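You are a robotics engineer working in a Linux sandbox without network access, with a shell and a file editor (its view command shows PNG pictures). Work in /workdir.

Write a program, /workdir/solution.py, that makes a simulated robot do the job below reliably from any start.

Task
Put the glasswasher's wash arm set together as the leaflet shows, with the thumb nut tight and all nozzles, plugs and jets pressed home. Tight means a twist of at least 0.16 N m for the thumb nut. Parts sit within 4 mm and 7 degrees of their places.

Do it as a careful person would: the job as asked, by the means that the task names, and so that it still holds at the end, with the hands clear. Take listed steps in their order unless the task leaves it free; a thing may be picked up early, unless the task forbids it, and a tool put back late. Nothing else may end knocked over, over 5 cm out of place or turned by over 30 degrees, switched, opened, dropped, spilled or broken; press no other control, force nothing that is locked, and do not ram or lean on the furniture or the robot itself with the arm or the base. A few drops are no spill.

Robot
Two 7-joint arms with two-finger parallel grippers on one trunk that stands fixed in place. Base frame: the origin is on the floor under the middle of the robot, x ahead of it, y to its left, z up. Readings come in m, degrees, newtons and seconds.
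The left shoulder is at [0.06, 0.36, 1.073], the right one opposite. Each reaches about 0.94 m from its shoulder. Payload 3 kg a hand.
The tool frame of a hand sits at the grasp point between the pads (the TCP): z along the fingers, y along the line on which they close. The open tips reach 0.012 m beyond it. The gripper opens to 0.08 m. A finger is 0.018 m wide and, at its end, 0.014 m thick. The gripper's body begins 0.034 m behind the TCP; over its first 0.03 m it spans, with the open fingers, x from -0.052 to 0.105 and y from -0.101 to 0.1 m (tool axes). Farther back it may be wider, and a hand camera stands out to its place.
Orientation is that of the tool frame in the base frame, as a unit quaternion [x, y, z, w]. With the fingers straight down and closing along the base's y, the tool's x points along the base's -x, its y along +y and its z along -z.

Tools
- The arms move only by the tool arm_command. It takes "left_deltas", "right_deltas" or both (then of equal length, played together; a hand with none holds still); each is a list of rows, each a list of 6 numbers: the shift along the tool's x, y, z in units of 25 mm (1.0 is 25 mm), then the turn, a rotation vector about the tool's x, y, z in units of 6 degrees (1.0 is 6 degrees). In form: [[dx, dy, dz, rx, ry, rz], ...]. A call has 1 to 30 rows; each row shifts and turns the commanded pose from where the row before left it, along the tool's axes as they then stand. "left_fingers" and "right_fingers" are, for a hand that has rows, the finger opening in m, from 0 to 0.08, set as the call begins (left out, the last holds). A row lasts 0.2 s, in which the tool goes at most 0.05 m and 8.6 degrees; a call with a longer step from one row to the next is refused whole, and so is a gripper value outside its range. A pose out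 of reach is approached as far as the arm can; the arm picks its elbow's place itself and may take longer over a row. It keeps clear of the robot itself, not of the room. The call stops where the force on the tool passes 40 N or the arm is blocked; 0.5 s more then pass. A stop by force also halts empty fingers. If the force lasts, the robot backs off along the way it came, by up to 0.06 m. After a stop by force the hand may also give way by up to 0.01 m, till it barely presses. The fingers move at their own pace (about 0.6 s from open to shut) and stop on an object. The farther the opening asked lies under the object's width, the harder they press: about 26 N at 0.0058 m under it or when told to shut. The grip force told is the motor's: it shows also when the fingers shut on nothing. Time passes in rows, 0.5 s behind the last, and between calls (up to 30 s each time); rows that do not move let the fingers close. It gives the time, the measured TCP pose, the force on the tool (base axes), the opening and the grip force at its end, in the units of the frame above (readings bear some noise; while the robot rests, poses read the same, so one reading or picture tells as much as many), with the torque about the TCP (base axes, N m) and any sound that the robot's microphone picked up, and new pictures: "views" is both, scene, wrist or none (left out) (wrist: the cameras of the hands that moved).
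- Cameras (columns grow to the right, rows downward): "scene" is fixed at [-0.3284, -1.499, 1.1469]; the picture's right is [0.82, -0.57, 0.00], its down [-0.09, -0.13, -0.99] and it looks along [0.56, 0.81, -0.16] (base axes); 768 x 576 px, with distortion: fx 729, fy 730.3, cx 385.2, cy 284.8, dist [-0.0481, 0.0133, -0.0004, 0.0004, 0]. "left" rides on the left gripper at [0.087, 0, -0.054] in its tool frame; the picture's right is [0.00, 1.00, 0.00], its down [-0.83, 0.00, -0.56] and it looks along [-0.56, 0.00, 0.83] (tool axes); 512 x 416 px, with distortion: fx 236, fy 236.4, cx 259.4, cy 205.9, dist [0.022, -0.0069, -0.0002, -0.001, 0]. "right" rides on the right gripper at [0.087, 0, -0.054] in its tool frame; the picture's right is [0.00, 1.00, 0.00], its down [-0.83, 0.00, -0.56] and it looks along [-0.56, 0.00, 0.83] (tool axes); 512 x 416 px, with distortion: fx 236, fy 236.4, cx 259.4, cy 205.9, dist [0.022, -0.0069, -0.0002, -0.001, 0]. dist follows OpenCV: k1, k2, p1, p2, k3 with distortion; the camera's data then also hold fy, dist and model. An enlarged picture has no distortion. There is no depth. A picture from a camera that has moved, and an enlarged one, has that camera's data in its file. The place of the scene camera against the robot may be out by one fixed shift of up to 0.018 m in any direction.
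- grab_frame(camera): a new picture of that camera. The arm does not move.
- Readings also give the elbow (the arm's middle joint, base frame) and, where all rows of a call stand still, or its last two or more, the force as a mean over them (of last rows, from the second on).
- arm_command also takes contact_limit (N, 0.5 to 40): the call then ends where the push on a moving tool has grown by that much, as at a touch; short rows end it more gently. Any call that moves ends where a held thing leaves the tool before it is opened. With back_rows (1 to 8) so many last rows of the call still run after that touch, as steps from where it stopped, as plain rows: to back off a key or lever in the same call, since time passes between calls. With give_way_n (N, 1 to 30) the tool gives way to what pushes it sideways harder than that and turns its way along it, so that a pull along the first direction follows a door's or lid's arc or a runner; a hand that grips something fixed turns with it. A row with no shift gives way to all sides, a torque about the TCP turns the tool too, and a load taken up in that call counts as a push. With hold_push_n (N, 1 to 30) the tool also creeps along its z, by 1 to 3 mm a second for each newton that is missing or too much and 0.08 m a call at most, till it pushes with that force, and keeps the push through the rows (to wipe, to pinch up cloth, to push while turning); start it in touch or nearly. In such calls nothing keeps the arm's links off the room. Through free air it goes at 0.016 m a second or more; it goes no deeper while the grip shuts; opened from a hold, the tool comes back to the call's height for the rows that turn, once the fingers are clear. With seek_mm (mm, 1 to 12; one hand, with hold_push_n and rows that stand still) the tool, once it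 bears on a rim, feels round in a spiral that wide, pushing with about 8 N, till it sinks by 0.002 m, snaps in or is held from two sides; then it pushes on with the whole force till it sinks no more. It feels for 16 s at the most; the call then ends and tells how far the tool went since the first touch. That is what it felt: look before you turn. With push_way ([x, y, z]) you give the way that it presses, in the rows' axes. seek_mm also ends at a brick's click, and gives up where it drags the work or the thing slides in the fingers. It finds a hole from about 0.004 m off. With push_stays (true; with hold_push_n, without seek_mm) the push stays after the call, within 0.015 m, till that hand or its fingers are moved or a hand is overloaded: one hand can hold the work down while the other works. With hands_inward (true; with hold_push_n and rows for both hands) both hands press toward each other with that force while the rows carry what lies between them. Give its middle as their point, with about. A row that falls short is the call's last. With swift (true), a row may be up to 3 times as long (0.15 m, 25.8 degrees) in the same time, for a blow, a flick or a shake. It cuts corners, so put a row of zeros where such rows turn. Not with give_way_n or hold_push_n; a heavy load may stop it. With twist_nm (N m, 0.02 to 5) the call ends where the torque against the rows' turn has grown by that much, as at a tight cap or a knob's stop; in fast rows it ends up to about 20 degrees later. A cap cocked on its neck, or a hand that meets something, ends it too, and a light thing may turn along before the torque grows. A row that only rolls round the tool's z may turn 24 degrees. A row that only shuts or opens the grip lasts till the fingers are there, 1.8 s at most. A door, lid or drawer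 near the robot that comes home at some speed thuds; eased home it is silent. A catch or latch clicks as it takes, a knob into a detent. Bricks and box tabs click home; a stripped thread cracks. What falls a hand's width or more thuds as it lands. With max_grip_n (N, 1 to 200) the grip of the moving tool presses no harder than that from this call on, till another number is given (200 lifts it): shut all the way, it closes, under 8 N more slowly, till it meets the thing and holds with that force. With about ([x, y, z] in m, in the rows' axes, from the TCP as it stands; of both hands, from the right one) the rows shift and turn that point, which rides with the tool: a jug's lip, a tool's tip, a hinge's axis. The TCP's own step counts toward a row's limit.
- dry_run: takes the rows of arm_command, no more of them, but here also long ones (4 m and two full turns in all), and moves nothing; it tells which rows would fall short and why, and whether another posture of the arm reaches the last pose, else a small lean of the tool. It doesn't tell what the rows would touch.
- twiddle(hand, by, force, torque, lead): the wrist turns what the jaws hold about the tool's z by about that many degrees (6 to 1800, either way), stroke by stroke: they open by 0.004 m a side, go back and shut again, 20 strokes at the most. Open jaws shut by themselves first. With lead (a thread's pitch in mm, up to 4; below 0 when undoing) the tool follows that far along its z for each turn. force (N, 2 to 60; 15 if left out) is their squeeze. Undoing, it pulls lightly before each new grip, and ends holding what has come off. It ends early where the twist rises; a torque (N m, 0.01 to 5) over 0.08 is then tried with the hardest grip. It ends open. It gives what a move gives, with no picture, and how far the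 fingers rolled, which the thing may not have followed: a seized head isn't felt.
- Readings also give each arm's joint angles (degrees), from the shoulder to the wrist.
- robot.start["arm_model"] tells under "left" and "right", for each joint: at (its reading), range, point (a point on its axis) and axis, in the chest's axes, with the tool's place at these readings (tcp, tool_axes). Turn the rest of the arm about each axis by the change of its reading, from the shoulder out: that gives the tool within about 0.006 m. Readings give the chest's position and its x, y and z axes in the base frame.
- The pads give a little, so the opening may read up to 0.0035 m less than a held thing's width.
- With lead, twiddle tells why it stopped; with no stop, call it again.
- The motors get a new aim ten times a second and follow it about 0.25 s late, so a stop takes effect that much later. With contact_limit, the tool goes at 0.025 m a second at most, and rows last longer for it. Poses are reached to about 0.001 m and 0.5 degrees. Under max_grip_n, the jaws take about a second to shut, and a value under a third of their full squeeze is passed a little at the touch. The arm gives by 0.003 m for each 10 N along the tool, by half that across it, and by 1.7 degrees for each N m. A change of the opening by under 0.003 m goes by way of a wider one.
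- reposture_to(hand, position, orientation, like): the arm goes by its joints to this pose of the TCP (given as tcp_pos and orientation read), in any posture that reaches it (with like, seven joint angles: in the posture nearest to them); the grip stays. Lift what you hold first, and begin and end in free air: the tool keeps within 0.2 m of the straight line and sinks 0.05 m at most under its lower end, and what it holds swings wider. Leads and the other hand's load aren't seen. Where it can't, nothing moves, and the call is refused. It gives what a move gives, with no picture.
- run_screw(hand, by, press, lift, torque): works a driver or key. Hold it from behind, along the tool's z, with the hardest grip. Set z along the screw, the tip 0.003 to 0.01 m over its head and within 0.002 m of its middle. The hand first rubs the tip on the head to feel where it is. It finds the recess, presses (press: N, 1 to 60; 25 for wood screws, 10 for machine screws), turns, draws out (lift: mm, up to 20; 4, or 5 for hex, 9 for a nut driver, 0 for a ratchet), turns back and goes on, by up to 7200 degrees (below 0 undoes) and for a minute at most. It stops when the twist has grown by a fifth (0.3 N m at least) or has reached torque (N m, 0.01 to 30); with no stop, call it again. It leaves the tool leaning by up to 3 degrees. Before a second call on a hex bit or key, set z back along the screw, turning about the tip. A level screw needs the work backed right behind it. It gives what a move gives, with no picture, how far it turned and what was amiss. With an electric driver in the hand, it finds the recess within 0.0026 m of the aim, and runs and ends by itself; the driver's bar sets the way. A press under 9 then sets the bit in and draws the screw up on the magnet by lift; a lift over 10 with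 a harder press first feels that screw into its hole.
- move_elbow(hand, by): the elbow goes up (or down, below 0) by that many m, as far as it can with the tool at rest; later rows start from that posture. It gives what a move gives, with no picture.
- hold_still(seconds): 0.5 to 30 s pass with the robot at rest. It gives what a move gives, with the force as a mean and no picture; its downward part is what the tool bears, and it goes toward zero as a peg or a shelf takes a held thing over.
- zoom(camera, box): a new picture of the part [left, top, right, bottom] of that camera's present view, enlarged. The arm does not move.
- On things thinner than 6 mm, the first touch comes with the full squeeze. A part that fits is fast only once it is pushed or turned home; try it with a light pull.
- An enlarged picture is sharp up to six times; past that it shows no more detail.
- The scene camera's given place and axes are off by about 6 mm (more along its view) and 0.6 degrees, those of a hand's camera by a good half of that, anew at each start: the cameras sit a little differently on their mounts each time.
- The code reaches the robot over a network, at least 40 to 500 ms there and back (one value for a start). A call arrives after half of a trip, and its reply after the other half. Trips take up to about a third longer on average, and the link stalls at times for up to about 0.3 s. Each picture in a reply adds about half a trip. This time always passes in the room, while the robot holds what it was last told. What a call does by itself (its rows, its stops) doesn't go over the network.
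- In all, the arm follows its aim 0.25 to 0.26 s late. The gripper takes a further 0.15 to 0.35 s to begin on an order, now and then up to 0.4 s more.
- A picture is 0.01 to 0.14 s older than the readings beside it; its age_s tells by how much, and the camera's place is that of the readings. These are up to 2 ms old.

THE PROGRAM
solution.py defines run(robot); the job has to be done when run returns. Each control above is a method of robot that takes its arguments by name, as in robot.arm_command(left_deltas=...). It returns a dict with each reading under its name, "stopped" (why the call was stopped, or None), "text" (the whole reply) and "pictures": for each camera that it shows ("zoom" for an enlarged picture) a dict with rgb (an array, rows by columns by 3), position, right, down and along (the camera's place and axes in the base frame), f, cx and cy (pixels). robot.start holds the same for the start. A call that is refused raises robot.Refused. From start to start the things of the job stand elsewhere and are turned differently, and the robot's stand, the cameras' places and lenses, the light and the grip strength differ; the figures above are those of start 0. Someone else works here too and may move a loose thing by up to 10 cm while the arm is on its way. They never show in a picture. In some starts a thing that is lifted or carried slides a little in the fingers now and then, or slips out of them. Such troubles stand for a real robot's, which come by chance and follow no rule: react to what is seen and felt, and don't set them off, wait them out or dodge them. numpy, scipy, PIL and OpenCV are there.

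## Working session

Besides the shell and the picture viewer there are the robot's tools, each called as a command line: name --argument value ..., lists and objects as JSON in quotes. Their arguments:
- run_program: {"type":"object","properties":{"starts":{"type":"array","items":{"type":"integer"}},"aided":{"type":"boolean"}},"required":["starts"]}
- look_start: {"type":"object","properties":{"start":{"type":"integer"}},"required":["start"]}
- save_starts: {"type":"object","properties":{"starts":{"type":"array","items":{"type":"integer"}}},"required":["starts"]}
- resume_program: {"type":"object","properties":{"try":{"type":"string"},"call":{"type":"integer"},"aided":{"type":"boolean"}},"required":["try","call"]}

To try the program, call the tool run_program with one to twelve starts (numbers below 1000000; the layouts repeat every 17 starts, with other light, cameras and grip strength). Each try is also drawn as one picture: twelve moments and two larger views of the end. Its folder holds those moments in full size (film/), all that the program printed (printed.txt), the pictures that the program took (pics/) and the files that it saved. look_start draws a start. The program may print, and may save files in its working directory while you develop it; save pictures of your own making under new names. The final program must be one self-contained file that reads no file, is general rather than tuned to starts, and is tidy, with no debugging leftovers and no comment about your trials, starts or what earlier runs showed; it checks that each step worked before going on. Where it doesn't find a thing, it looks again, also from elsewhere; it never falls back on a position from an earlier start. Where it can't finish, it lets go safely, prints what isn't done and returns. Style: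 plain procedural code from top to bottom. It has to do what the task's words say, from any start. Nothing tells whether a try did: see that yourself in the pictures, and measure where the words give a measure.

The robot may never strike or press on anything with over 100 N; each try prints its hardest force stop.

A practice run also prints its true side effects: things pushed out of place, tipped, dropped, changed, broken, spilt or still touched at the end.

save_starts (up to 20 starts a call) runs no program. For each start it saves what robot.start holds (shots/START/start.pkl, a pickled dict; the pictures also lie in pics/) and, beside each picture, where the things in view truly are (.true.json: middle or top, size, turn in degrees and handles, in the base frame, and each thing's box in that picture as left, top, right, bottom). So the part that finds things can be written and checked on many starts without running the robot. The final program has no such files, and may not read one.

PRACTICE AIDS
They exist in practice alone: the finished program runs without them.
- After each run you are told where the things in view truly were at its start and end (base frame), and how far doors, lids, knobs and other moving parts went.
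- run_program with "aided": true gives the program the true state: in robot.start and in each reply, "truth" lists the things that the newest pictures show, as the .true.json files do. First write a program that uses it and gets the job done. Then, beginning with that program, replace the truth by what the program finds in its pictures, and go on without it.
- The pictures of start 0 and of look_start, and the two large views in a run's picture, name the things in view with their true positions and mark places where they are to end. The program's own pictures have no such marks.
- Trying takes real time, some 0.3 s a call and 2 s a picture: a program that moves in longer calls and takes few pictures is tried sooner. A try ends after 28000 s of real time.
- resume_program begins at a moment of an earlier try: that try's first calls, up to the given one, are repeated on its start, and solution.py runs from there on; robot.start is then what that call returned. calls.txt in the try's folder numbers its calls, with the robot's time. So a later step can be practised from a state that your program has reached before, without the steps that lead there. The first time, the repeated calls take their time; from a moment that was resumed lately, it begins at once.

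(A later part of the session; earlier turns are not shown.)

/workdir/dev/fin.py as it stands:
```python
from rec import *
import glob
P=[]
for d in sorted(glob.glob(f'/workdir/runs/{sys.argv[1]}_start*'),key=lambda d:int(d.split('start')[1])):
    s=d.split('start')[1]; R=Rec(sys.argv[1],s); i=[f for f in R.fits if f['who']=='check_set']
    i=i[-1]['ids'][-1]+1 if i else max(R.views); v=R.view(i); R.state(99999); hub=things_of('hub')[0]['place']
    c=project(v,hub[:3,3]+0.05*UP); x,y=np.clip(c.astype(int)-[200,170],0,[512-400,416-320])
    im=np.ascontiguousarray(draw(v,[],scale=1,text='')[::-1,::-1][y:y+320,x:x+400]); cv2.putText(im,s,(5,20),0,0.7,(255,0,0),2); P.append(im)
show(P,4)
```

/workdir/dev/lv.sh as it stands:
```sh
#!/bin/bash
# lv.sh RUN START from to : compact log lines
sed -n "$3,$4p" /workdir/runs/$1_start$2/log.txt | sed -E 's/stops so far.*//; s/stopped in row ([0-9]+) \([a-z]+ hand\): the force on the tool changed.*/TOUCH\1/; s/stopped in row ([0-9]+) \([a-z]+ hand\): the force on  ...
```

run_program --starts '[86,87,90,93,99,101,88,89,98,92,94]'

```text
start 86: the program ran to its end; ended at 1209 s after 575 calls; force stops 0; side effects: none; picture: runs/020_start86/film.png
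truly, at the start (base frame, m): spindle hub middle [0.571, 0.126, 0.787], turned -45.0 degrees; intake strainer middle [0.422, 0.349, 0.754], turned 0.0 degrees; bearing ring middle [0.426, 0.206, 0.744], turned 8.0 degrees; bearing ring middle [0.364, 0.24, 0.744], turned 158.0 degrees; wash arm middle [0.555, 0.49, 0.765], turned 0.0 degrees; rinse arm middle [0.555, 0.417, 0.759], turned 0.0 degrees; thumb nut middle [0.575, 0.284, 0.758], turned 28.0 degrees; wash nozzle middle [0.564, -0.301, 0.756], turned -144.0 degrees; wash nozzle middle [0.582, -0.226, 0.756], turned 17.0 degrees; wash nozzle middle [0.504, -0.234, 0.756], turned 38.0 degrees; wash nozzle middle [0.589, -0.017, 0.752], turned 22.0 degrees; wash nozzle middle [0.513, -0.169, 0.756], turned 83.0 degrees; wash nozzle middle [0.664, -0.312, 0.756], turned 61.0 degrees; flushing plug middle [0.774, -0.165, 0.751], turned -158.0 degrees; flushing plug middle [0.615, -0.318, 0.755], turned 56.0 degrees; rinse jet middle [0.366, 0.187, 0.751], turned -138.0 degrees
truly, at the end (base frame, m): spindle hub middle [0.571, 0.126, 0.787], turned -45.0 degrees; intake strainer middle [0.57, 0.126, 0.762], turned -45.0 degrees; bearing ring middle [0.571, 0.126, 0.816], turned 78.0 degrees; wash arm middle [0.571, 0.126, 0.795], turned -51.0 degrees; rinse arm middle [0.571, 0.126, 0.805], turned -142.0 degrees; thumb nut middle [0.571, 0.126, 0.835], turned 156.0 degrees; wash nozzle middle [0.633, 0.05, 0.801], turned -63.0 degrees; wash nozzle middle [0.614, 0.072, 0.8], turned 92.0 degrees; wash nozzle middle [0.527, 0.179, 0.801], turned 94.0 degrees; wash nozzle middle [0.596, 0.095, 0.801], turned 91.0 degrees; wash nozzle middle [0.546, 0.157, 0.801], turned 119.0 degrees; wash nozzle middle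 [0.509, 0.202, 0.801], turned 116.0 degrees; flushing plug middle [0.489, 0.227, 0.8], turned -161.0 degrees; flushing plug middle [0.653, 0.024, 0.8], turned 140.0 degrees; rinse jet middle [0.617, 0.162, 0.815], turned 166.0 degrees; rinse jet middle [0.525, 0.09, 0.815], turned -111.0 degrees
The wash arm set is together.

start 87: the program ran to its end; ended at 1385 s after 679 calls; force stops 0; side effects: none; picture: runs/020_start87/film.png
truly, at the start (base frame, m): spindle hub middle [0.548, 0.037, 0.787], turned 73.0 degrees; intake strainer middle [0.674, 0.219, 0.754], turned 147.0 degrees; bearing ring middle [0.749, 0.003, 0.744], turned 26.0 degrees; bearing ring middle [0.464, 0.232, 0.744], turned -127.0 degrees; wash arm middle [0.628, 0.485, 0.753], turned 177.0 degrees; rinse arm middle [0.568, 0.332, 0.758], turned -173.0 degrees; thumb nut middle [0.702, 0.133, 0.754], turned -10.0 degrees; wash nozzle middle [0.622, -0.41, 0.756], turned 94.0 degrees; wash nozzle middle [0.699, 0.066, 0.752], turned 47.0 degrees; wash nozzle middle [0.556, -0.197, 0.756], turned 88.0 degrees; wash nozzle middle [0.603, -0.368, 0.756], turned 137.0 degrees; wash nozzle middle [0.711, -0.417, 0.756], turned -115.0 degrees; wash nozzle middle [0.727, -0.193, 0.756], turned 10.0 degrees; flushing plug middle [0.509, -0.326, 0.755], turned 0.0 degrees; flushing plug middle [0.632, -0.219, 0.756], turned -110.0 degrees; rinse jet middle [0.778, -0.189, 0.755], turned -30.0 degrees
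truly, at the end (base frame, m): spindle hub middle [0.548, 0.037, 0.787], turned 73.0 degrees; intake strainer middle [0.548, 0.037, 0.762], turned 177.0 degrees; bearing ring middle [0.548, 0.036, 0.816], turned 94.0 degrees; wash arm middle [0.548, 0.036, 0.795], turned 131.0 degrees; rinse arm middle [0.548, 0.036, 0.805], turned 44.0 degrees; thumb nut middle [0.548, 0.037, 0.835], turned 28.0 degrees; wash nozzle middle [0.613, -0.037, 0.801], turned 166.0 degrees; wash nozzle middle [0.521, 0.066, 0.801], turned 57.0 degrees; wash nozzle middle [0.574, 0.006, 0.801], turned 162.0 degrees; wash nozzle middle [0.594, -0.016, 0.801], turned -61.0 degrees; wash nozzle middle [0.483, 0.109, 0.801], turned -59.0 degrees; wash nozzle middle [0.502, 0.088, 0.8], turned 59.0 degrees; flushing plug middle [0.462, 0.133, 0.8], turned 86.0 degrees; flushing plug middle [0.634, -0.062, 0.8], turned -23.0 degrees; rinse jet middle [0.47, -0.039, 0.815], turned -13.0 degrees; rinse jet middle [0.506, -0.004, 0.815], turned -89.0 degrees
Trouble: the rinse arm caught on the spindle.
Trouble: the hub is not where it was.
The wash arm set is together.

start 90: the program ran to its end; ended at 1244 s after 610 calls; force stops 0; side effects: none; picture: runs/020_start90/film.png
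truly, at the start (base frame, m): spindle hub middle [0.555, -0.066, 0.787], turned -6.0 degrees; intake strainer middle [0.637, 0.088, 0.75], turned -69.0 degrees; bearing ring middle [0.431, 0.248, 0.748], turned 12.0 degrees; bearing ring middle [0.5, 0.242, 0.748], turned 159.0 degrees; wash arm middle [0.6, 0.427, 0.763], turned -159.0 degrees; rinse arm middle [0.685, 0.24, 0.76], turned -12.0 degrees; thumb nut middle [0.4, -0.013, 0.754], turned -41.0 degrees; wash nozzle middle [0.362, -0.529, 0.752], turned 32.0 degrees; wash nozzle middle [0.607, -0.2, 0.752], turned -99.0 degrees; wash nozzle middle [0.454, -0.311, 0.756], turned 60.0 degrees; wash nozzle middle [0.482, -0.514, 0.752], turned -2.0 degrees; wash nozzle middle [0.682, -0.012, 0.752], turned -146.0 degrees; wash nozzle middle [0.389, -0.19, 0.747], turned -174.0 degrees; flushing plug middle [0.492, -0.398, 0.755], turned -155.0 degrees; flushing plug middle [0.349, -0.215, 0.751], turned -155.0 degrees; rinse jet middle [0.7, -0.18, 0.751], turned 104.0 degrees
truly, at the end (base frame, m): spindle hub middle [0.555, -0.066, 0.787], turned -6.0 degrees; intake strainer middle [0.555, -0.065, 0.762], turned -114.0 degrees; bearing ring middle [0.556, -0.066, 0.816], turned -14.0 degrees; bearing ring middle [0.556, -0.066, 0.778], turned 130.0 degrees; wash arm middle [0.556, -0.066, 0.795], turned -142.0 degrees; rinse arm middle [0.556, -0.066, 0.805], turned -53.0 degrees; thumb nut middle [0.555, -0.066, 0.835], turned 46.0 degrees; wash nozzle middle [0.633, -0.006, 0.8], turned -127.0 degrees; wash nozzle middle [0.587, -0.042, 0.801], turned 43.0 degrees; wash nozzle middle [0.501, -0.109, 0.801], turned -157.0 degrees; wash nozzle middle [0.61, -0.024, 0.8], turned 140.0 degrees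; wash nozzle middle [0.524, -0.091, 0.8], turned 72.0 degrees; wash nozzle middle [0.478, -0.126, 0.801], turned 27.0 degrees; flushing plug middle [0.659, 0.013, 0.8], turned -12.0 degrees; flushing plug middle [0.453, -0.146, 0.8], turned 18.0 degrees; rinse jet middle [0.491, 0.02, 0.815], turned -156.0 degrees
The wash arm set is together.

start 93: the program ran to its end; ended at 1217 s after 637 calls; force stops 0; side effects: none; picture: runs/020_start93/film.png
truly, at the start (base frame, m): spindle hub middle [0.641, 0.053, 0.787], turned -89.0 degrees; intake strainer middle [0.716, 0.191, 0.75], turned 147.0 degrees; bearing ring middle [0.517, -0.025, 0.744], turned 40.0 degrees; bearing ring middle [0.692, 0.333, 0.748], turned 54.0 degrees; wash arm middle [0.629, 0.511, 0.763], turned -170.0 degrees; rinse arm middle [0.627, 0.279, 0.758], turned 90.0 degrees; thumb nut middle [0.489, 0.174, 0.754], turned 177.0 degrees; wash nozzle middle [0.51, -0.078, 0.752], turned 83.0 degrees; wash nozzle middle [0.503, -0.422, 0.747], turned -179.0 degrees; wash nozzle middle [0.744, -0.061, 0.752], turned 65.0 degrees; wash nozzle middle [0.456, -0.221, 0.752], turned -63.0 degrees; wash nozzle middle [0.689, -0.291, 0.756], turned 148.0 degrees; wash nozzle middle [0.516, -0.295, 0.756], turned -80.0 degrees; flushing plug middle [0.527, -0.133, 0.755], turned 33.0 degrees; flushing plug middle [0.784, -0.226, 0.755], turned -147.0 degrees; rinse jet middle [0.733, -0.094, 0.746], turned -178.0 degrees
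truly, at the end (base frame, m): spindle hub middle [0.641, 0.053, 0.787], turned -89.0 degrees; intake strainer middle [0.641, 0.052, 0.762], turned -30.0 degrees; bearing ring middle [0.641, 0.053, 0.778], turned 57.0 degrees; bearing ring middle [0.641, 0.053, 0.816], turned 111.0 degrees; wash arm middle [0.641, 0.053, 0.795], turned 100.0 degrees; rinse arm middle [0.641, 0.053, 0.805], turned -169.0 degrees; thumb nut middle [0.641, 0.053, 0.835], turned -168.0 degrees; wash nozzle middle [0.634, 0.092, 0.801], turned 78.0 degrees; wash nozzle middle [0.623, 0.149, 0.802], turned -68.0 degrees; wash nozzle middle [0.648, 0.013, 0.8], turned 133.0 degrees; wash nozzle middle [0.653, -0.015, 0.801], turned -23.0 degrees; wash nozzle middle [0.629, 0.121, 0.801], turned -128.0 degrees; wash nozzle middle [0.658, -0.044, 0.801], turned -41.0 degrees; flushing plug middle [0.664, -0.075, 0.8], turned 60.0 degrees; flushing plug middle [0.618, 0.181, 0.799], turned -109.0 degrees; rinse jet middle [0.747, 0.073, 0.814], turned 156.0 degrees
The wash arm set is together.

start 99: the program ran to its end; ended at 1102 s after 533 calls; force stops 0; side effects: none; picture: runs/020_start99/film.png
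truly, at the start (base frame, m): spindle hub middle [0.547, 0.024, 0.787], turned -175.0 degrees; intake strainer middle [0.576, 0.309, 0.754], turned 2.0 degrees; bearing ring middle [0.498, 0.154, 0.744], turned 65.0 degrees; bearing ring middle [0.511, 0.56, 0.744], turned 35.0 degrees; wash arm middle [0.526, 0.437, 0.766], turned 0.0 degrees; rinse arm middle [0.327, 0.186, 0.747], turned -82.0 degrees; thumb nut middle [0.399, 0.108, 0.754], turned -84.0 degrees; wash nozzle middle [0.414, 0.028, 0.752], turned -46.0 degrees; wash nozzle middle [0.514, -0.268, 0.756], turned 49.0 degrees; wash nozzle middle [0.638, -0.3, 0.756], turned 52.0 degrees; wash nozzle middle [0.699, -0.208, 0.752], turned 0.0 degrees; wash nozzle middle [0.437, -0.049, 0.752], turned -120.0 degrees; flushing plug middle [0.583, -0.378, 0.755], turned -105.0 degrees; flushing plug middle [0.455, -0.246, 0.756], turned -118.0 degrees; rinse jet middle [0.372, -0.323, 0.755], turned -74.0 degrees; rinse jet middle [0.57, -0.13, 0.755], turned -6.0 degrees
truly, at the end (base frame, m): spindle hub middle [0.547, 0.024, 0.787], turned -175.0 degrees; intake strainer middle [0.548, 0.024, 0.762], turned 17.0 degrees; bearing ring middle [0.547, 0.024, 0.778], turned 67.0 degrees; bearing ring middle [0.547, 0.024, 0.816], turned -95.0 degrees; wash arm middle [0.547, 0.024, 0.795], turned -52.0 degrees; rinse arm middle [0.547, 0.024, 0.805], turned -144.0 degrees; thumb nut middle [0.547, 0.024, 0.835], turned 76.0 degrees; wash nozzle middle [0.571, -0.008, 0.801], turned 82.0 degrees; wash nozzle middle [0.487, 0.101, 0.801], turned -118.0 degrees; wash nozzle middle [0.589, -0.031, 0.801], turned 116.0 degrees; wash nozzle middle [0.607, -0.054, 0.801], turned 135.0 degrees; wash nozzle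 middle [0.504, 0.078, 0.8], turned 81.0 degrees; wash nozzle middle [0.522, 0.055, 0.8], turned -159.0 degrees; flushing plug middle [0.467, 0.126, 0.8], turned -21.0 degrees; flushing plug middle [0.627, -0.079, 0.8], turned -110.0 degrees; rinse jet middle [0.635, 0.087, 0.814], turned 116.0 degrees
The wash arm set is together.

start 101: the program ran to its end; ended at 1600 s after 820 calls; force stops 0; side effects: none; picture: runs/020_start101/film.png
truly, at the start (base frame, m): spindle hub middle [0.643, -0.001, 0.787], turned -95.0 degrees; intake strainer middle [0.767, 0.296, 0.754], turned -23.0 degrees; bearing ring middle [0.661, 0.127, 0.744], turned 110.0 degrees; bearing ring middle [0.49, 0.095, 0.744], turned 172.0 degrees; wash arm middle [0.675, 0.429, 0.767], turned -8.0 degrees; rinse arm middle [0.585, 0.238, 0.757], turned -11.0 degrees; thumb nut middle [0.507, 0.151, 0.754], turned -176.0 degrees; wash nozzle middle [0.504, -0.075, 0.752], turned -112.0 degrees; wash nozzle middle [0.773, -0.062, 0.752], turned 97.0 degrees; wash nozzle middle [0.736, -0.246, 0.756], turned -132.0 degrees; wash nozzle middle [0.617, -0.122, 0.752], turned -108.0 degrees; wash nozzle middle [0.748, -0.371, 0.756], turned -11.0 degrees; wash nozzle middle [0.476, -0.455, 0.752], turned 144.0 degrees; flushing plug middle [0.473, 0.05, 0.751], turned 180.0 degrees; flushing plug middle [0.524, -0.026, 0.751], turned 0.0 degrees; rinse jet middle [0.804, -0.383, 0.755], turned 47.0 degrees
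truly, at the end (base frame, m): spindle hub middle [0.677, -0.038, 0.787], turned -94.0 degrees; intake strainer middle [0.676, -0.038, 0.762], turned -24.0 degrees; bearing ring middle [0.676, -0.038, 0.778], turned 108.0 degrees; bearing ring middle [0.677, -0.038, 0.816], turned 8.0 degrees; wash arm middle [0.676, -0.038, 0.795], turned -151.0 degrees; rinse arm middle [0.677, -0.038, 0.805], turned 119.0 degrees; thumb nut middle [0.677, -0.038, 0.835], turned -81.0 degrees; wash nozzle middle [0.737, -0.005, 0.801], turned 141.0 degrees; wash nozzle middle [0.641, -0.057, 0.8], turned -29.0 degrees; wash nozzle middle [0.616, -0.071, 0.8], turned -165.0 degrees; wash nozzle middle [0.711, -0.019, 0.801], turned 27.0 degrees; wash nozzle middle [0.59, -0.085, 0.801], turned -11.0 degrees; wash nozzle middle [0.762, 0.009, 0.801], turned 113.0 degrees; flushing plug middle [0.562, -0.1, 0.8], turned 102.0 degrees; flushing plug middle [0.79, 0.025, 0.8], turned -119.0 degrees; rinse jet middle [0.624, 0.057, 0.815], turned -28.0 degrees
Trouble: the hub is not where it was.
Trouble: the jet did not go into its hole.
The wash arm set is together.

start 88: the program ran to its end; ended at 1321 s after 642 calls; force stops 0; side effects: none; picture: runs/020_start88/film.png
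truly, at the start (base frame, m): spindle hub middle [0.593, 0.063, 0.787], turned 15.0 degrees; intake strainer middle [0.705, 0.285, 0.754], turned -90.0 degrees; bearing ring middle [0.582, 0.322, 0.748], turned 147.0 degrees; bearing ring middle [0.457, 0.098, 0.744], turned 93.0 degrees; wash arm middle [0.517, 0.376, 0.767], turned -123.0 degrees; rinse arm middle [0.536, 0.2, 0.752], turned -4.0 degrees; thumb nut middle [0.444, -0.077, 0.754], turned -117.0 degrees; wash nozzle middle [0.75, -0.431, 0.752], turned -122.0 degrees; wash nozzle middle [0.678, -0.296, 0.756], turned -138.0 degrees; wash nozzle middle [0.459, -0.362, 0.756], turned -66.0 degrees; wash nozzle middle [0.539, -0.229, 0.756], turned 145.0 degrees; wash nozzle middle [0.616, -0.143, 0.756], turned 50.0 degrees; wash nozzle middle [0.512, -0.142, 0.756], turned 41.0 degrees; flushing plug middle [0.471, -0.235, 0.755], turned 135.0 degrees; flushing plug middle [0.466, -0.173, 0.755], turned 73.0 degrees; rinse jet middle [0.417, -0.411, 0.751], turned -2.0 degrees
truly, at the end (base frame, m): spindle hub middle [0.593, 0.063, 0.787], turned 15.0 degrees; intake strainer middle [0.593, 0.062, 0.762], turned -57.0 degrees; bearing ring middle [0.593, 0.062, 0.816], turned 95.0 degrees; wash arm middle [0.593, 0.063, 0.795], turned 1.0 degrees; rinse arm middle [0.593, 0.062, 0.805], turned -92.0 degrees; thumb nut middle [0.593, 0.063, 0.835], turned -4.0 degrees; wash nozzle middle [0.692, 0.064, 0.801], turned -135.0 degrees; wash nozzle middle [0.662, 0.063, 0.8], turned -20.0 degrees; wash nozzle middle [0.495, 0.061, 0.801], turned -109.0 degrees; wash nozzle middle [0.524, 0.062, 0.801], turned 102.0 degrees; wash nozzle middle [0.553, 0.062, 0.8], turned -11.0 degrees; wash nozzle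 middle [0.633, 0.063, 0.801], turned 146.0 degrees; flushing plug middle [0.724, 0.064, 0.8], turned -142.0 degrees; flushing plug middle [0.463, 0.061, 0.8], turned 44.0 degrees; rinse jet middle [0.595, 0.121, 0.815], turned 55.0 degrees; rinse jet middle [0.596, 0.17, 0.815], turned 124.0 degrees
The wash arm set is together.

start 89: the program ran to its end; ended at 1658 s after 737 calls; force stops 0; side effects: none; picture: runs/020_start89/film.png
truly, at the start (base frame, m): spindle hub middle [0.608, -0.043, 0.787], turned -101.0 degrees; intake strainer middle [0.467, -0.003, 0.75], turned 88.0 degrees; bearing ring middle [0.671, -0.18, 0.744], turned -23.0 degrees; bearing ring middle [0.401, -0.019, 0.744], turned 68.0 degrees; wash arm middle [0.648, 0.328, 0.767], turned 174.0 degrees; rinse arm middle [0.519, 0.247, 0.756], turned -177.0 degrees; thumb nut middle [0.5, 0.111, 0.758], turned 78.0 degrees; wash nozzle middle [0.416, -0.192, 0.752], turned -124.0 degrees; wash nozzle middle [0.372, -0.53, 0.752], turned -69.0 degrees; wash nozzle middle [0.832, -0.336, 0.752], turned -4.0 degrees; wash nozzle middle [0.429, -0.152, 0.752], turned 49.0 degrees; wash nozzle middle [0.533, -0.431, 0.756], turned -43.0 degrees; wash nozzle middle [0.574, -0.584, 0.752], turned 92.0 degrees; flushing plug middle [0.612, -0.258, 0.751], turned 97.0 degrees; flushing plug middle [0.584, -0.51, 0.755], turned -115.0 degrees; rinse jet middle [0.379, -0.067, 0.751], turned 32.0 degrees
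truly, at the end (base frame, m): spindle hub middle [0.613, -0.095, 0.787], turned -103.0 degrees; intake strainer middle [0.613, -0.095, 0.762], turned 118.0 degrees; bearing ring middle [0.613, -0.095, 0.778], turned 74.0 degrees; bearing ring middle [0.613, -0.095, 0.816], turned 3.0 degrees; wash arm middle [0.613, -0.095, 0.795], turned 115.0 degrees; rinse arm middle [0.613, -0.095, 0.805], turned 25.0 degrees; thumb nut middle [0.613, -0.095, 0.835], turned 159.0 degrees; wash nozzle middle [0.596, -0.059, 0.801], turned -83.0 degrees; wash nozzle middle [0.571, -0.006, 0.801], turned 22.0 degrees; wash nozzle middle [0.642, -0.157, 0.8], turned 20.0 degrees; wash nozzle middle [0.63, -0.131, 0.801], turned 104.0 degrees; wash nozzle middle [0.583, -0.033, 0.801], turned -7.0 degrees; wash nozzle middle [0.655, -0.184, 0.801], turned -169.0 degrees; flushing plug middle [0.557, 0.022, 0.8], turned 137.0 degrees; flushing plug middle [0.668, -0.213, 0.799], turned -32.0 degrees; rinse jet middle [0.56, -0.12, 0.814], turned -32.0 degrees
Trouble: the hub is not where it was.
Trouble: the jet did not go into its hole.
The wash arm set is together.

start 98: the program ran to its end; ended at 1413 s after 603 calls; force stops 0; side effects: none; picture: runs/020_start98/film.png
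truly, at the start (base frame, m): spindle hub middle [0.606, 0.101, 0.787], turned 173.0 degrees; intake strainer middle [0.453, 0.103, 0.75], turned 90.0 degrees; bearing ring middle [0.428, 0.029, 0.744], turned -52.0 degrees; bearing ring middle [0.554, 0.247, 0.748], turned 70.0 degrees; wash arm middle [0.602, 0.508, 0.764], turned 13.0 degrees; thumb nut middle [0.575, 0.315, 0.758], turned -94.0 degrees; wash nozzle middle [0.616, -0.448, 0.752], turned -47.0 degrees; wash nozzle middle [0.534, -0.049, 0.752], turned 92.0 degrees; wash nozzle middle [0.519, -0.012, 0.752], turned -157.0 degrees; wash nozzle middle [0.412, -0.07, 0.752], turned 37.0 degrees; wash nozzle middle [0.555, -0.207, 0.756], turned -141.0 degrees; wash nozzle middle [0.78, -0.229, 0.747], turned 116.0 degrees; flushing plug middle [0.402, -0.313, 0.755], turned -145.0 degrees; flushing plug middle [0.677, -0.457, 0.751], turned -115.0 degrees; rinse jet middle [0.566, -0.313, 0.755], turned 130.0 degrees; rinse jet middle [0.596, -0.286, 0.755], turned 3.0 degrees
truly, at the end (base frame, m): spindle hub middle [0.606, 0.101, 0.787], turned 173.0 degrees; intake strainer middle [0.606, 0.101, 0.762], turned 90.0 degrees; bearing ring middle [0.605, 0.101, 0.816], turned -131.0 degrees; bearing ring middle [0.605, 0.101, 0.778], turned 72.0 degrees; wash arm middle [0.606, 0.101, 0.795], turned -43.0 degrees; rinse arm middle [0.606, 0.101, 0.805], turned -135.0 degrees; thumb nut middle [0.606, 0.101, 0.835], turned -84.0 degrees; wash nozzle middle [0.677, 0.034, 0.801], turned 61.0 degrees; wash nozzle middle [0.576, 0.128, 0.801], turned 96.0 degrees; wash nozzle middle [0.635, 0.073, 0.8], turned -139.0 degrees; wash nozzle middle [0.656, 0.054, 0.801], turned 67.0 degrees; wash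 nozzle middle [0.555, 0.148, 0.801], turned -83.0 degrees; wash nozzle middle [0.534, 0.167, 0.801], turned -131.0 degrees; flushing plug middle [0.701, 0.012, 0.799], turned -39.0 degrees; flushing plug middle [0.511, 0.189, 0.8], turned -7.0 degrees; rinse jet middle [0.529, 0.024, 0.815], turned 173.0 degrees
Trouble: the fingers did not get hold of the rinse arm.
The wash arm set is together.

start 92: the program ran to its end; ended at 1499 s after 571 calls; force stops 0; side effects: none; picture: runs/020_start92/film.png
truly, at the start (base frame, m): spindle hub middle [0.458, 0.098, 0.787], turned -92.0 degrees; intake strainer middle [0.57, 0.372, 0.754], turned 69.0 degrees; bearing ring middle [0.319, 0.036, 0.744], turned 138.0 degrees; bearing ring middle [0.398, 0.232, 0.744], turned -173.0 degrees; wash arm middle [0.506, 0.575, 0.764], turned 43.0 degrees; rinse arm middle [0.425, 0.327, 0.758], turned -76.0 degrees; thumb nut middle [0.321, 0.253, 0.754], turned -85.0 degrees; wash nozzle middle [0.428, -0.174, 0.756], turned -78.0 degrees; wash nozzle middle [0.263, -0.098, 0.752], turned 177.0 degrees; wash nozzle middle [0.338, -0.164, 0.756], turned -166.0 degrees; wash nozzle middle [0.331, -0.013, 0.752], turned 124.0 degrees; wash nozzle middle [0.532, -0.111, 0.756], turned 163.0 degrees; wash nozzle middle [0.262, -0.242, 0.752], turned -76.0 degrees; flushing plug middle [0.329, -0.084, 0.755], turned 123.0 degrees; flushing plug middle [0.327, -0.307, 0.755], turned 62.0 degrees; rinse jet middle [0.373, -0.028, 0.751], turned -30.0 degrees
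truly, at the end (base frame, m): spindle hub middle [0.458, 0.099, 0.787], turned -92.0 degrees; intake strainer middle [0.458, 0.099, 0.762], turned -66.0 degrees; bearing ring middle [0.458, 0.098, 0.816], turned 43.0 degrees; wash arm middle [0.458, 0.099, 0.795], turned -51.0 degrees; rinse arm middle [0.458, 0.098, 0.805], turned -141.0 degrees; thumb nut middle [0.458, 0.099, 0.835], turned 21.0 degrees; wash nozzle middle [0.433, 0.13, 0.801], turned -21.0 degrees; wash nozzle middle [0.501, 0.045, 0.8], turned -86.0 degrees; wash nozzle middle [0.415, 0.152, 0.801], turned -125.0 degrees; wash nozzle middle [0.483, 0.067, 0.801], turned -178.0 degrees; wash nozzle middle [0.52, 0.022, 0.8], turned -94.0 degrees; wash nozzle middle [0.396, 0.175, 0.801], turned 23.0 degrees; flushing plug middle [0.376, 0.2, 0.8], turned 179.0 degrees; flushing plug middle [0.539, -0.002, 0.8], turned 176.0 degrees; rinse jet middle [0.374, 0.031, 0.815], turned -110.0 degrees; rinse jet middle [0.413, 0.062, 0.815], turned -79.0 degrees
The wash arm set is together.

start 94: the program ran to its end; ended at 1317 s after 606 calls; force stops 0; side effects: none; picture: runs/020_start94/film.png
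truly, at the start (base frame, m): spindle hub middle [0.66, 0.05, 0.787], turned -90.0 degrees; intake strainer middle [0.631, 0.179, 0.75], turned -105.0 degrees; bearing ring middle [0.485, 0.119, 0.744], turned 99.0 degrees; bearing ring middle [0.541, 0.082, 0.744], turned -114.0 degrees; wash arm middle [0.698, 0.512, 0.765], turned -138.0 degrees; rinse arm middle [0.642, 0.318, 0.755], turned 21.0 degrees; thumb nut middle [0.725, 0.195, 0.754], turned 5.0 degrees; wash nozzle middle [0.764, -0.048, 0.752], turned -67.0 degrees; wash nozzle middle [0.559, -0.367, 0.756], turned -61.0 degrees; wash nozzle middle [0.502, -0.174, 0.756], turned 5.0 degrees; wash nozzle middle [0.483, -0.037, 0.752], turned -55.0 degrees; wash nozzle middle [0.772, -0.147, 0.756], turned -172.0 degrees; wash nozzle middle [0.535, -0.293, 0.756], turned 110.0 degrees; flushing plug middle [0.78, -0.286, 0.755], turned 0.0 degrees; flushing plug middle [0.666, -0.063, 0.751], turned -134.0 degrees; rinse jet middle [0.678, -0.428, 0.751], turned 72.0 degrees
truly, at the end (base frame, m): spindle hub middle [0.66, 0.05, 0.787], turned -90.0 degrees; intake strainer middle [0.661, 0.05, 0.762], turned 89.0 degrees; bearing ring middle [0.66, 0.05, 0.816], turned 65.0 degrees; bearing ring middle [0.66, 0.05, 0.778], turned -109.0 degrees; wash arm middle [0.66, 0.05, 0.795], turned 118.0 degrees; rinse arm middle [0.66, 0.05, 0.805], turned -151.0 degrees; thumb nut middle [0.66, 0.05, 0.835], turned 147.0 degrees; wash nozzle middle [0.678, 0.015, 0.801], turned 19.0 degrees; wash nozzle middle [0.614, 0.137, 0.8], turned -5.0 degrees; wash nozzle middle [0.628, 0.111, 0.8], turned 61.0 degrees; wash nozzle middle [0.641, 0.086, 0.801], turned -11.0 degrees; wash nozzle middle [0.692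, -0.011, 0.801], turned -71.0 degrees; wash nozzle middle [0.705, -0.037, 0.801], turned 169.0 degrees; flushing plug middle [0.599, 0.165, 0.8], turned 42.0 degrees; flushing plug middle [0.72, -0.065, 0.8], turned 0.0 degrees; rinse jet middle [0.754, 0.103, 0.815], turned -137.0 degrees
Trouble: the ring has slipped out of the fingers.
The wash arm set is together.
```

```bash
cd /workdir; for d in runs/020_start*; do echo "$d snaps=$(grep '^ *#' $d/log.txt | grep -c 'heard.*snap') thuds=$(grep '^ *#' $d/log.txt | grep -c 'heard.*thud') left=$(grep -c 'left the tool' $d/log.txt) twist=$(grep '^ *#.*twiddle' $d/log.txt | tail -1 | grep -o 'the twist[^;]*' | head -1 | cut -c1-70)"; done; grep -n TROUBLE runs/020_start*/log.txt | cut -c1-160; cd dev; python3 fin.py 020
```

```text
runs/020_start101 snaps=12 thuds=0 left=0 twist=the twist at the wrist rose to the torque asked for fingers rolled: 85
runs/020_start86 snaps=12 thuds=0 left=0 twist=the twist at the wrist rose to the torque asked for fingers rolled: 82
runs/020_start87 snaps=12 thuds=0 left=0 twist=the twist at the wrist rose to the torque asked for fingers rolled: 85
runs/020_start88 snaps=12 thuds=0 left=0 twist=the twist at the wrist rose to the torque asked for fingers rolled: 82
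runs/020_start89 snaps=12 thuds=0 left=0 twist=the twist at the wrist rose to the torque asked for fingers rolled: 82
runs/020_start90 snaps=12 thuds=0 left=0 twist=the twist at the wrist rose to the torque asked for fingers rolled: 85
runs/020_start92 snaps=12 thuds=0 left=0 twist=the twist at the wrist rose to the torque asked for fingers rolled: 84
runs/020_start93 snaps=12 thuds=0 left=0 twist=the twist at the wrist rose to the torque asked for fingers rolled: 11
runs/020_start94 snaps=12 thuds=0 left=1 twist=the twist at the wrist rose to the torque asked for fingers rolled: 85
runs/020_start98 snaps=12 thuds=0 left=0 twist=the twist at the wrist rose to the torque asked for fingers rolled: 85
runs/020_start99 snaps=12 thuds=0 left=0 twist=the twist at the wrist rose to the torque asked for fingers rolled: 82
runs/020_start101/log.txt:53:  !! TROUBLE measure_hub the hub is not where it was
runs/020_start101/log.txt:1348:  !! TROUBLE insert the jet did not go into its hole
runs/020_start87/log.txt:225:   !! TROUBLE work_past the rinse arm caught on the spindle
runs/020_start87/log.txt:348:  !! TROUBLE slide_on the hub is not where it was
runs/020_start89/log.txt:53:  !! TROUBLE measure_hub the hub is not where it was
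runs/020_start89/log.txt:1248:  !! TROUBLE insert the jet did not go into its hole
runs/020_start94/log.txt:103:  !! TROUBLE take the ring has slipped out of the fingers
runs/020_start98/log.txt:246:  !! TROUBLE take the fingers did not get hold of the rinse arm
```

View /workdir/pics/s.png

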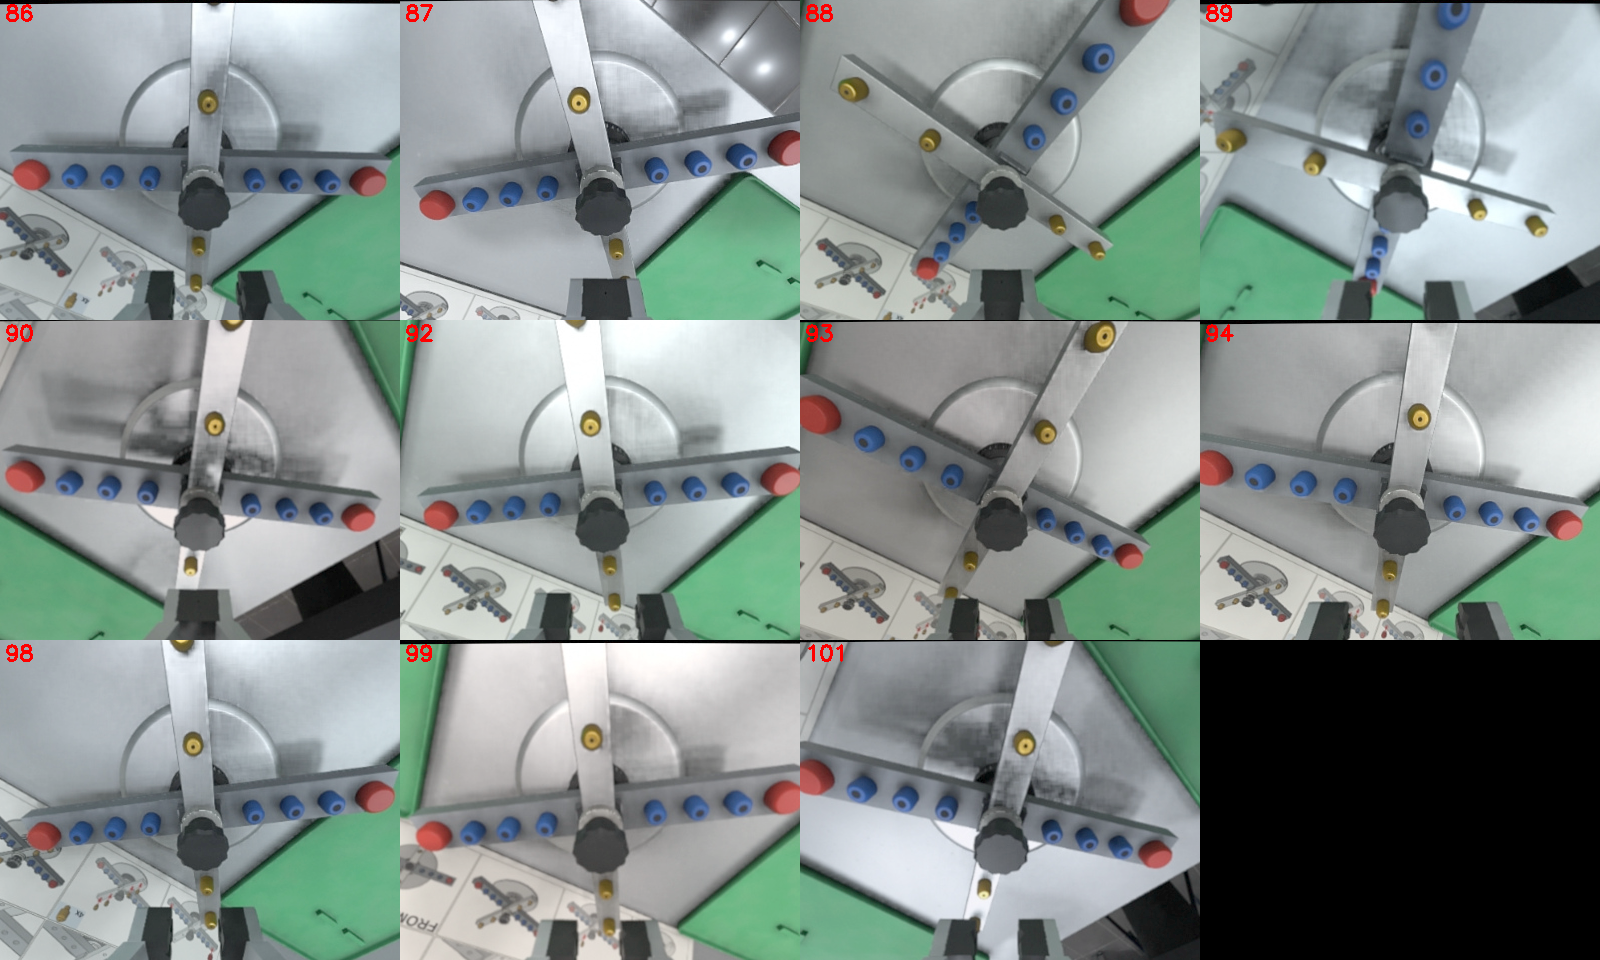

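```bash
cd /workdir; dev/lv.sh 020 101 40 56 | grep -v "^ *<"; echo ----; dev/lv.sh 020 87 170 232 | grep -v "^ *<"; echo ...; dev/lv.sh 020 87 325 350 | grep -v "^ *<"
```

```text
 #34 n=11 | r p[329.5,-469.4,1070.7] F[0.1,0.7,0.5] w79.8 g0.1 
 #35 n=11 fingers=0.01 | l p[677.5,361.7,771.5] F[0.2,1.3,-0.4] w10.1 g0.0 
 > feel_height left P[677.1,362.4,757.0]z[0.0,0.0,-1.0]y135.0 0.01
  #36 n=25 cl=3 | l p[677.3,362.4,756.3] F[0.4,-0.3,-0.4] w10.1 g0.1 TOUCH19
  #37 n=10 cl=3 | l p[677.4,362.5,756.3] F[-0.1,0.0,-0.1] w10.1 g0.0 TOUCH3
  #38 n=6 | l p[676.9,362.6,805.7] F[-1.0,-0.8,0.1] w10.1 g0.1 
> add_part strainer 1
 > measure_hub
  #39 n=13 | l p[330.0,471.4,1069.8] F[-0.7,-0.4,0.3] w10.1 g0.2 
  #40 n=16 | r p[641.3,-2.1,910.2] F[-1.1,-0.4,0.1] w79.8 g0.1 
  #42 n=23 | r p[641.8,-1.0,910.2] F[-0.3,-0.7,-0.7] w79.8 g0.1 
  fit measure_hub hub v[11,12] s=0.11 d[6.5,-1.5,0.0] r[0,0,0.0] 
  !! TROUBLE measure_hub the hub is not where it was
> withdraw
> survey
 #44 n=19 | r p[655.5,-341.3,1153.1] F[0.0,0.6,-0.1] w79.8 g0.0 
----
   #118 n=2 fingers=0.041 | l p[577.4,6.8,797.9] F[0.1,0.9,0.7] w40.9 g0.0 
   #119 n=15 cl=6 | l p[578.4,6.7,867.1] F[-0.2,-0.1,0.7] w40.9 g0.1 
  > height_over_seat left wash arm P[548.5,38.4,782.2]z[0.0,0.0,1.0]y135.0
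   fit height_over_seat wash arm v[31] s=0.91 d[-0.9,-1.4,0.2] r[0.3,-0.5,0.2] 
> add_part rinse arm 1
 > take left <rinse arm [568.5,331.5,749.0]> P[598.9,335.5,762.6]z[-0.042,-0.022,-0.999]y-173.0
  #121 n=11 fingers=0.0306 | l p[600.3,335.3,818.0] F[-0.7,-0.7,-0.6] w30.9 g0.0 
  > examine <rinse arm [568.5,331.5,749.0]> (v32)
   fit examine_arm rinse arm v[32] s=0.98 d[-1.2,-0.2,2.8] r[-1.1,-0.3,-0.1] 
  #123 n=2 | l p[598.0,335.6,796.2] F[0.0,-0.1,0.1] w30.9 g0.0 
  #124 n=2 | l p[598.1,335.5,789.8] F[-0.5,-0.2,1.0] w30.9 g0.0 
  #125 n=6 cl=5 | l p[597.8,335.0,765.7] F[0.1,0.0,0.4] w30.9 g0.1 
  > examine <rinse arm [567.3,331.3,751.8]> (v32,v33)
   fit examine_arm rinse arm v[32,33] s=0.93 d[0.1,0.1,0.0] r[-0.4,0.1,0.0] 
  #127 n=1 fingers=0.0 | l p[598.0,335.6,764.7] F[0.3,1.4,-1.0] w22.0 g32.1 
  fit close_on rinse arm v[34] s=0.97 d[0.3,0.2,0.4] r[-0.2,-0.1,-0.2] 
  #129 n=4 | l p[597.1,336.6,800.3] F[-0.4,0.2,-1.6] w22.0 g31.7 
 > slide_on left <wash arm [548.5,38.4,782.2]> P[548.5,38.4,798.2]z[0.0,0.0,1.0]y-135.0
  #130 n=21 | l p[493.3,48.9,870.4] F[-0.3,-0.2,-2.0] w22.0 g32.0 
  fit sees_hub hub v[35] s=0.69 d[0.1,-1.0,0] r[0.0,0.0,0] 
  fit look_with_load rinse arm v[36] s=0.98 d[-0.1,0,0.0] r[0,0.0,0] 
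  fit sight_spindle spindle v[36] s=0.85 d[0.2,-1.4,0.0] r[0.0,0.0,0] 
  fit follow_arm wash arm v[36] s=0.93 d[0.0,-0.9,0.1] r[0.2,0.1,0.2] 
  #133 n=3 | l p[527.3,16.6,867.0] F[0.3,-0.3,-1.6] w22.0 g32.2 
  #134 n=2 | l p[527.7,15.6,861.2] F[0.0,0.1,-1.0] w22.0 g31.9 
  #135 n=2 | l p[527.8,14.8,856.3] F[-0.3,-1.0,-2.6] w22.0 g32.4 
  fit look_with_load rinse arm v[37] s=0.97 d[0.0,0,0.0] r[0,0.0,0] 
  #137 n=2 | l p[527.4,15.0,851.1] F[-0.2,-0.1,-1.9] w22.0 g32.0 
  > work_past left P[548.7,37.0,798.2]z[0.0,0.0,1.0]y-134.8 0.8192
   #138 n=20 cl=4 | l p[526.6,16.0,833.4] F[-0.5,0.2,-1.7] w22.0 g31.4 TOUCH17
   #139 n=8 cl=4 | l p[526.8,16.0,833.2] F[0.4,-0.7,-1.7] w22.0 g32.7 TOUCH5
   #140 n=8 cl=4 | l p[529.2,13.7,833.0] F[-1.0,-0.4,-0.3] w22.0 g31.8 TOUCH4
   #141 n=18 cl=4 | l p[528.0,16.8,835.2] F[1.1,0.6,-1.2] w22.0 g32.2 TOUCH11
   #142 n=11 cl=4 | l p[527.9,16.6,835.0] F[-0.9,0.7,-1.4] w22.0 g32.1 TOUCH3
   #143 n=11 cl=4 | l p[528.1,16.5,835.5] F[0.3,0.0,-2.1] w22.0 g32.1 TOUCH3
   #144 n=18 cl=4 | l p[525.7,17.2,835.3] F[1.0,0.3,-1.8] w22.0 g31.7 TOUCH11
   #145 n=11 cl=4 | l p[525.5,17.0,835.0] F[0.0,-1.0,-2.3] w22.0 g32.0 TOUCH6
   #146 n=11 cl=4 | l p[525.9,16.9,834.4] F[0.7,0.4,-2.2] w22.0 g31.9 TOUCH2
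   #147 n=18 cl=4 | l p[526.8,14.5,833.0] F[1.0,2.2,-1.1] w22.0 g32.6 TOUCH12
   #148 n=7 cl=4 | l p[526.6,15.0,832.9] F[1.2,1.3,-0.9] w22.0 g31.7 TOUCH5
   #149 n=7 cl=4 | l p[526.2,15.1,833.0] F[1.3,-0.4,-1.7] w22.0 g31.6 TOUCH2
   #150 n=18 cl=4 | l p[525.3,15.6,834.2] F[0.0,1.4,-1.1] w22.0 g31.5 TOUCH15
   #151 n=9 cl=4 | l p[525.8,15.6,833.5] F[0.5,-0.2,-1.1] w22.0 g31.9 TOUCH6
   #152 n=8 cl=4 | l p[527.9,13.5,833.3] F[0.8,-1.6,-1.0] w22.0 g32.2 TOUCH5
   #153 n=18 cl=4 | l p[527.2,14.7,833.3] F[0.5,-0.6,-0.9] w22.0 g32.2 TOUCH14
   #154 n=8 cl=4 | l p[527.0,15.0,833.2] F[0.4,-0.1,-2.2] w22.0 g31.7 TOUCH5
   #155 n=8 cl=4 | l p[527.0,15.0,833.1] F[0.4,0.4,-1.5] w22.0 g32.0 TOUCH2
   #156 n=18 cl=4 | l p[526.9,17.1,834.1] F[-0.6,-0.5,-1.6] w22.0 g32.0 TOUCH13
   #157 n=9 cl=4 | l p[526.7,17.6,834.4] F[0.0,-0.4,-1.2] w22.0 g31.6 TOUCH5
   #158 n=10 cl=4 | l p[529.1,14.2,833.3] F[-2.9,-0.6,0.9] w22.0 g31.7 TOUCH5
   !! TROUBLE work_past the rinse arm caught on the spindle
> withdraw
 #159 n=6 cl=12 | l p[530.6,14.5,883.2] F[0.3,0.0,-2.1] w22.0 g32.2 
 > put_down left
  #160 n=19 | l p[661.9,248.0,797.0] F[0.1,-0.8,-1.9] w22.0 g32.0 
  #161 n=5 cl=6 | l p[662.4,248.8,765.2] F[1.4,-0.8,1.2] w22.0 g31.6 
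  #162 n=12 cl=2.5 | l p[662.0,248.5,760.4] F[-0.6,0.5,-0.5] w22.0 g32.3 TOUCH8
...
 > take left <ring [466.0,230.7,740.2]> P[467.1,231.0,756.6]z[-0.393,-0.105,-0.914]y-165.0
  #223 n=21 fingers=0.0387 | l p[466.3,230.3,810.7] F[-1.4,0.2,0.4] w38.8 g0.1 
  > examine <ring [466.0,230.7,740.2]> (v51)
   fit examine_turned ring v[51] s=0.94 d[-1.3,1.0,0.0] r[0.0,0,0.0] 
   fit examine_turned ring v[51] s=0.94 d[0,-0.1,0.4] r[-0.3,-0.8,0.0] 
  #225 n=2 | l p[464.5,230.7,785.8] F[-0.1,0.8,0.1] w38.8 g0.1 
  #226 n=2 | l p[464.3,231.8,780.4] F[-0.4,-0.4,0.5] w38.8 g0.0 
  #227 n=5 cl=5 | l p[466.3,232.9,757.2] F[-0.4,-0.2,0.6] w38.8 g0.1 
  #228 n=1 fingers=0.0 | l p[466.3,233.0,757.3] F[1.2,-0.1,0.0] w27.8 g32.6 
  fit close_on ring v[52] s=0.96 d[-0.2,0.0,0.2] r[0.2,-1.2,0] 
  #230 n=4 | l p[464.6,233.4,792.0] F[0.0,-0.9,0.3] w27.8 g32.2 
 > slide_on left <hub [548.6,37.1,740.2]> P[548.6,37.1,812.2]z[0,0,1.0]y-135.0
  #231 n=20 | l p[547.6,35.3,873.1] F[-0.4,-0.7,-0.6] w27.8 g31.4 
  fit sees_hub hub v[53] s=0.54 d[1.4,0.5,0] r[0.0,0,0.0] 
  fit look_with_load ring v[54] s=0.95 d[0,0.0,0.1] r[0.0,0.0,0.0] 
  fit sight_spindle spindle v[54] s=0.62 d[0.1,0.4,0] r[0,0.0,0] 
  #234 n=2 | l p[547.6,35.6,868.4] F[0.6,-0.1,0.1] w27.8 g32.1 
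  #235 n=2 | l p[547.6,36.3,864.3] F[-1.1,-0.3,-0.3] w27.8 g32.3 
  #236 n=2 | l p[548.8,35.1,859.3] F[-0.6,0.2,-1.1] w27.8 g31.4 
  fit look_with_load ring v[55] s=0.97 d[0.0,0.0,0.0] r[0.0,0.0,0.0] 
  fit sight_spindle spindle v[55] s=0.00 d[-0.2,-0.4,0.0] r[0.0,0,0.0] 
  !! TROUBLE slide_on the hub is not where it was
> withdraw
 #238 n=6 cl=12 | l p[547.8,35.9,909.4] F[0.2,0.6,0.7] w27.8 g32.1 
```

```bash
cd /workdir/dev; python3 dips.py 020; cat dips.py; grep -h "fit check_set" ../runs/020_start*/log.txt | grep -o "s=[0-9.]*" | tr '\n' ' '
```

```text
r 40 first 20 / 22 all 22 / 24
r 58 first 17 / 22 all 22 / 31
r 69 first 22 / 22 all 22 / 22
r 98 first 17 / 22 all 22 / 27
r 108 first 10 / 24 all 22 / 54
r 130 first 8 / 22 all 22 / 40
import re,glob,sys,numpy as np
rad=[int(x) for x in sys.argv[2].split(',')] if len(sys.argv)>2 else None
stats={}
for f in sorted(glob.glob(f'/workdir/runs/{sys.argv[1]}_*/log.txt')):
    L=[l.strip() for l in open(f)]; k=0; last=None
    for n,s in enumerate(L):
        if s.startswith('> insert'): k=0
        if s.startswith('> peg_over_hole'): hole=float(re.search(r'\[([^\[,]*),[^\[]*\]$',s)[1])*1000
        if s.startswith('< peg_over_hole'):
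            m=re.search(r'z\[([^\]]*)\]y(\S+), \[([^\]]*)\]',s); last=(np.array(eval(m[1])),float(m[2]),np.array(eval(m[3]))*1000)
        if s.startswith('> dip_in'):
            k+=1; side=s.split()[-1]; before=last; after=None; res='?'; rows=''; F=''
            for t in L[n+1:n+40]:
                if t.startswith('#') and after is None:
                    m=re.search(r'stopped in row (\d+)',t)
                    if 'contact_limit=3' in t: rows+=f" {m[1] if m else '-'}/{re.search(r' n=([0-9]+)',t)[1]}"
                    if 'hold_push_n=4' in t: F=re.search(r'F(\[[^\]]*\])',t)[1].replace(' ','')
                if t.startswith('< peg_over_hole') and after is None:
                    m=re.search(r'z\[([^\]]*)\]y(\S+), \[([^\]]*)\]',t); after=(np.array(eval(m[1])),float(m[2]),np.array(eval(m[3]))*1000)
                if t.startswith('< went_in'): res='OK ' if 'True' in t else 'miss'; break
                if t.startswith('> let_go'): res='OK '; break
            r=round(abs(hole)); sg=np.sign(hole)
            st=stats.setdefault(r,np.zeros(4,int)); st+=[k==1,k==1 and res=='OK ',1,res=='OK ']
            if rad and r in rad:
                a=f"spin {(after[1]-before[1]+180)%360-180:5.1f} after {np.round(after[2]*[sg,sg,1],1).tolist()}" if after else ''
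                print(f.split('start')[-1][:-8],n,f"r{r} #{k} s{side:>2} {res} before {np.round(before[2][:2]*sg,1).tolist()} rows{rows} {a}".replace(', ',','))
for r,s in sorted(stats.items()): print('r',r,'first',s[1],'/',s[0],'all',s[3],'/',s[2])
s=0.89 s=0.78 s=0.76 s=0.92 s=0.89 s=0.93 s=0.83 s=0.87 s=0.89 s=0.88 s=0.89 s=0.70 s=0.76 s=0.93 s=0.83 s=0.90 s=0.84 s=0.92 s=0.86 s=0.90 s=0.77 s=0.90 
```

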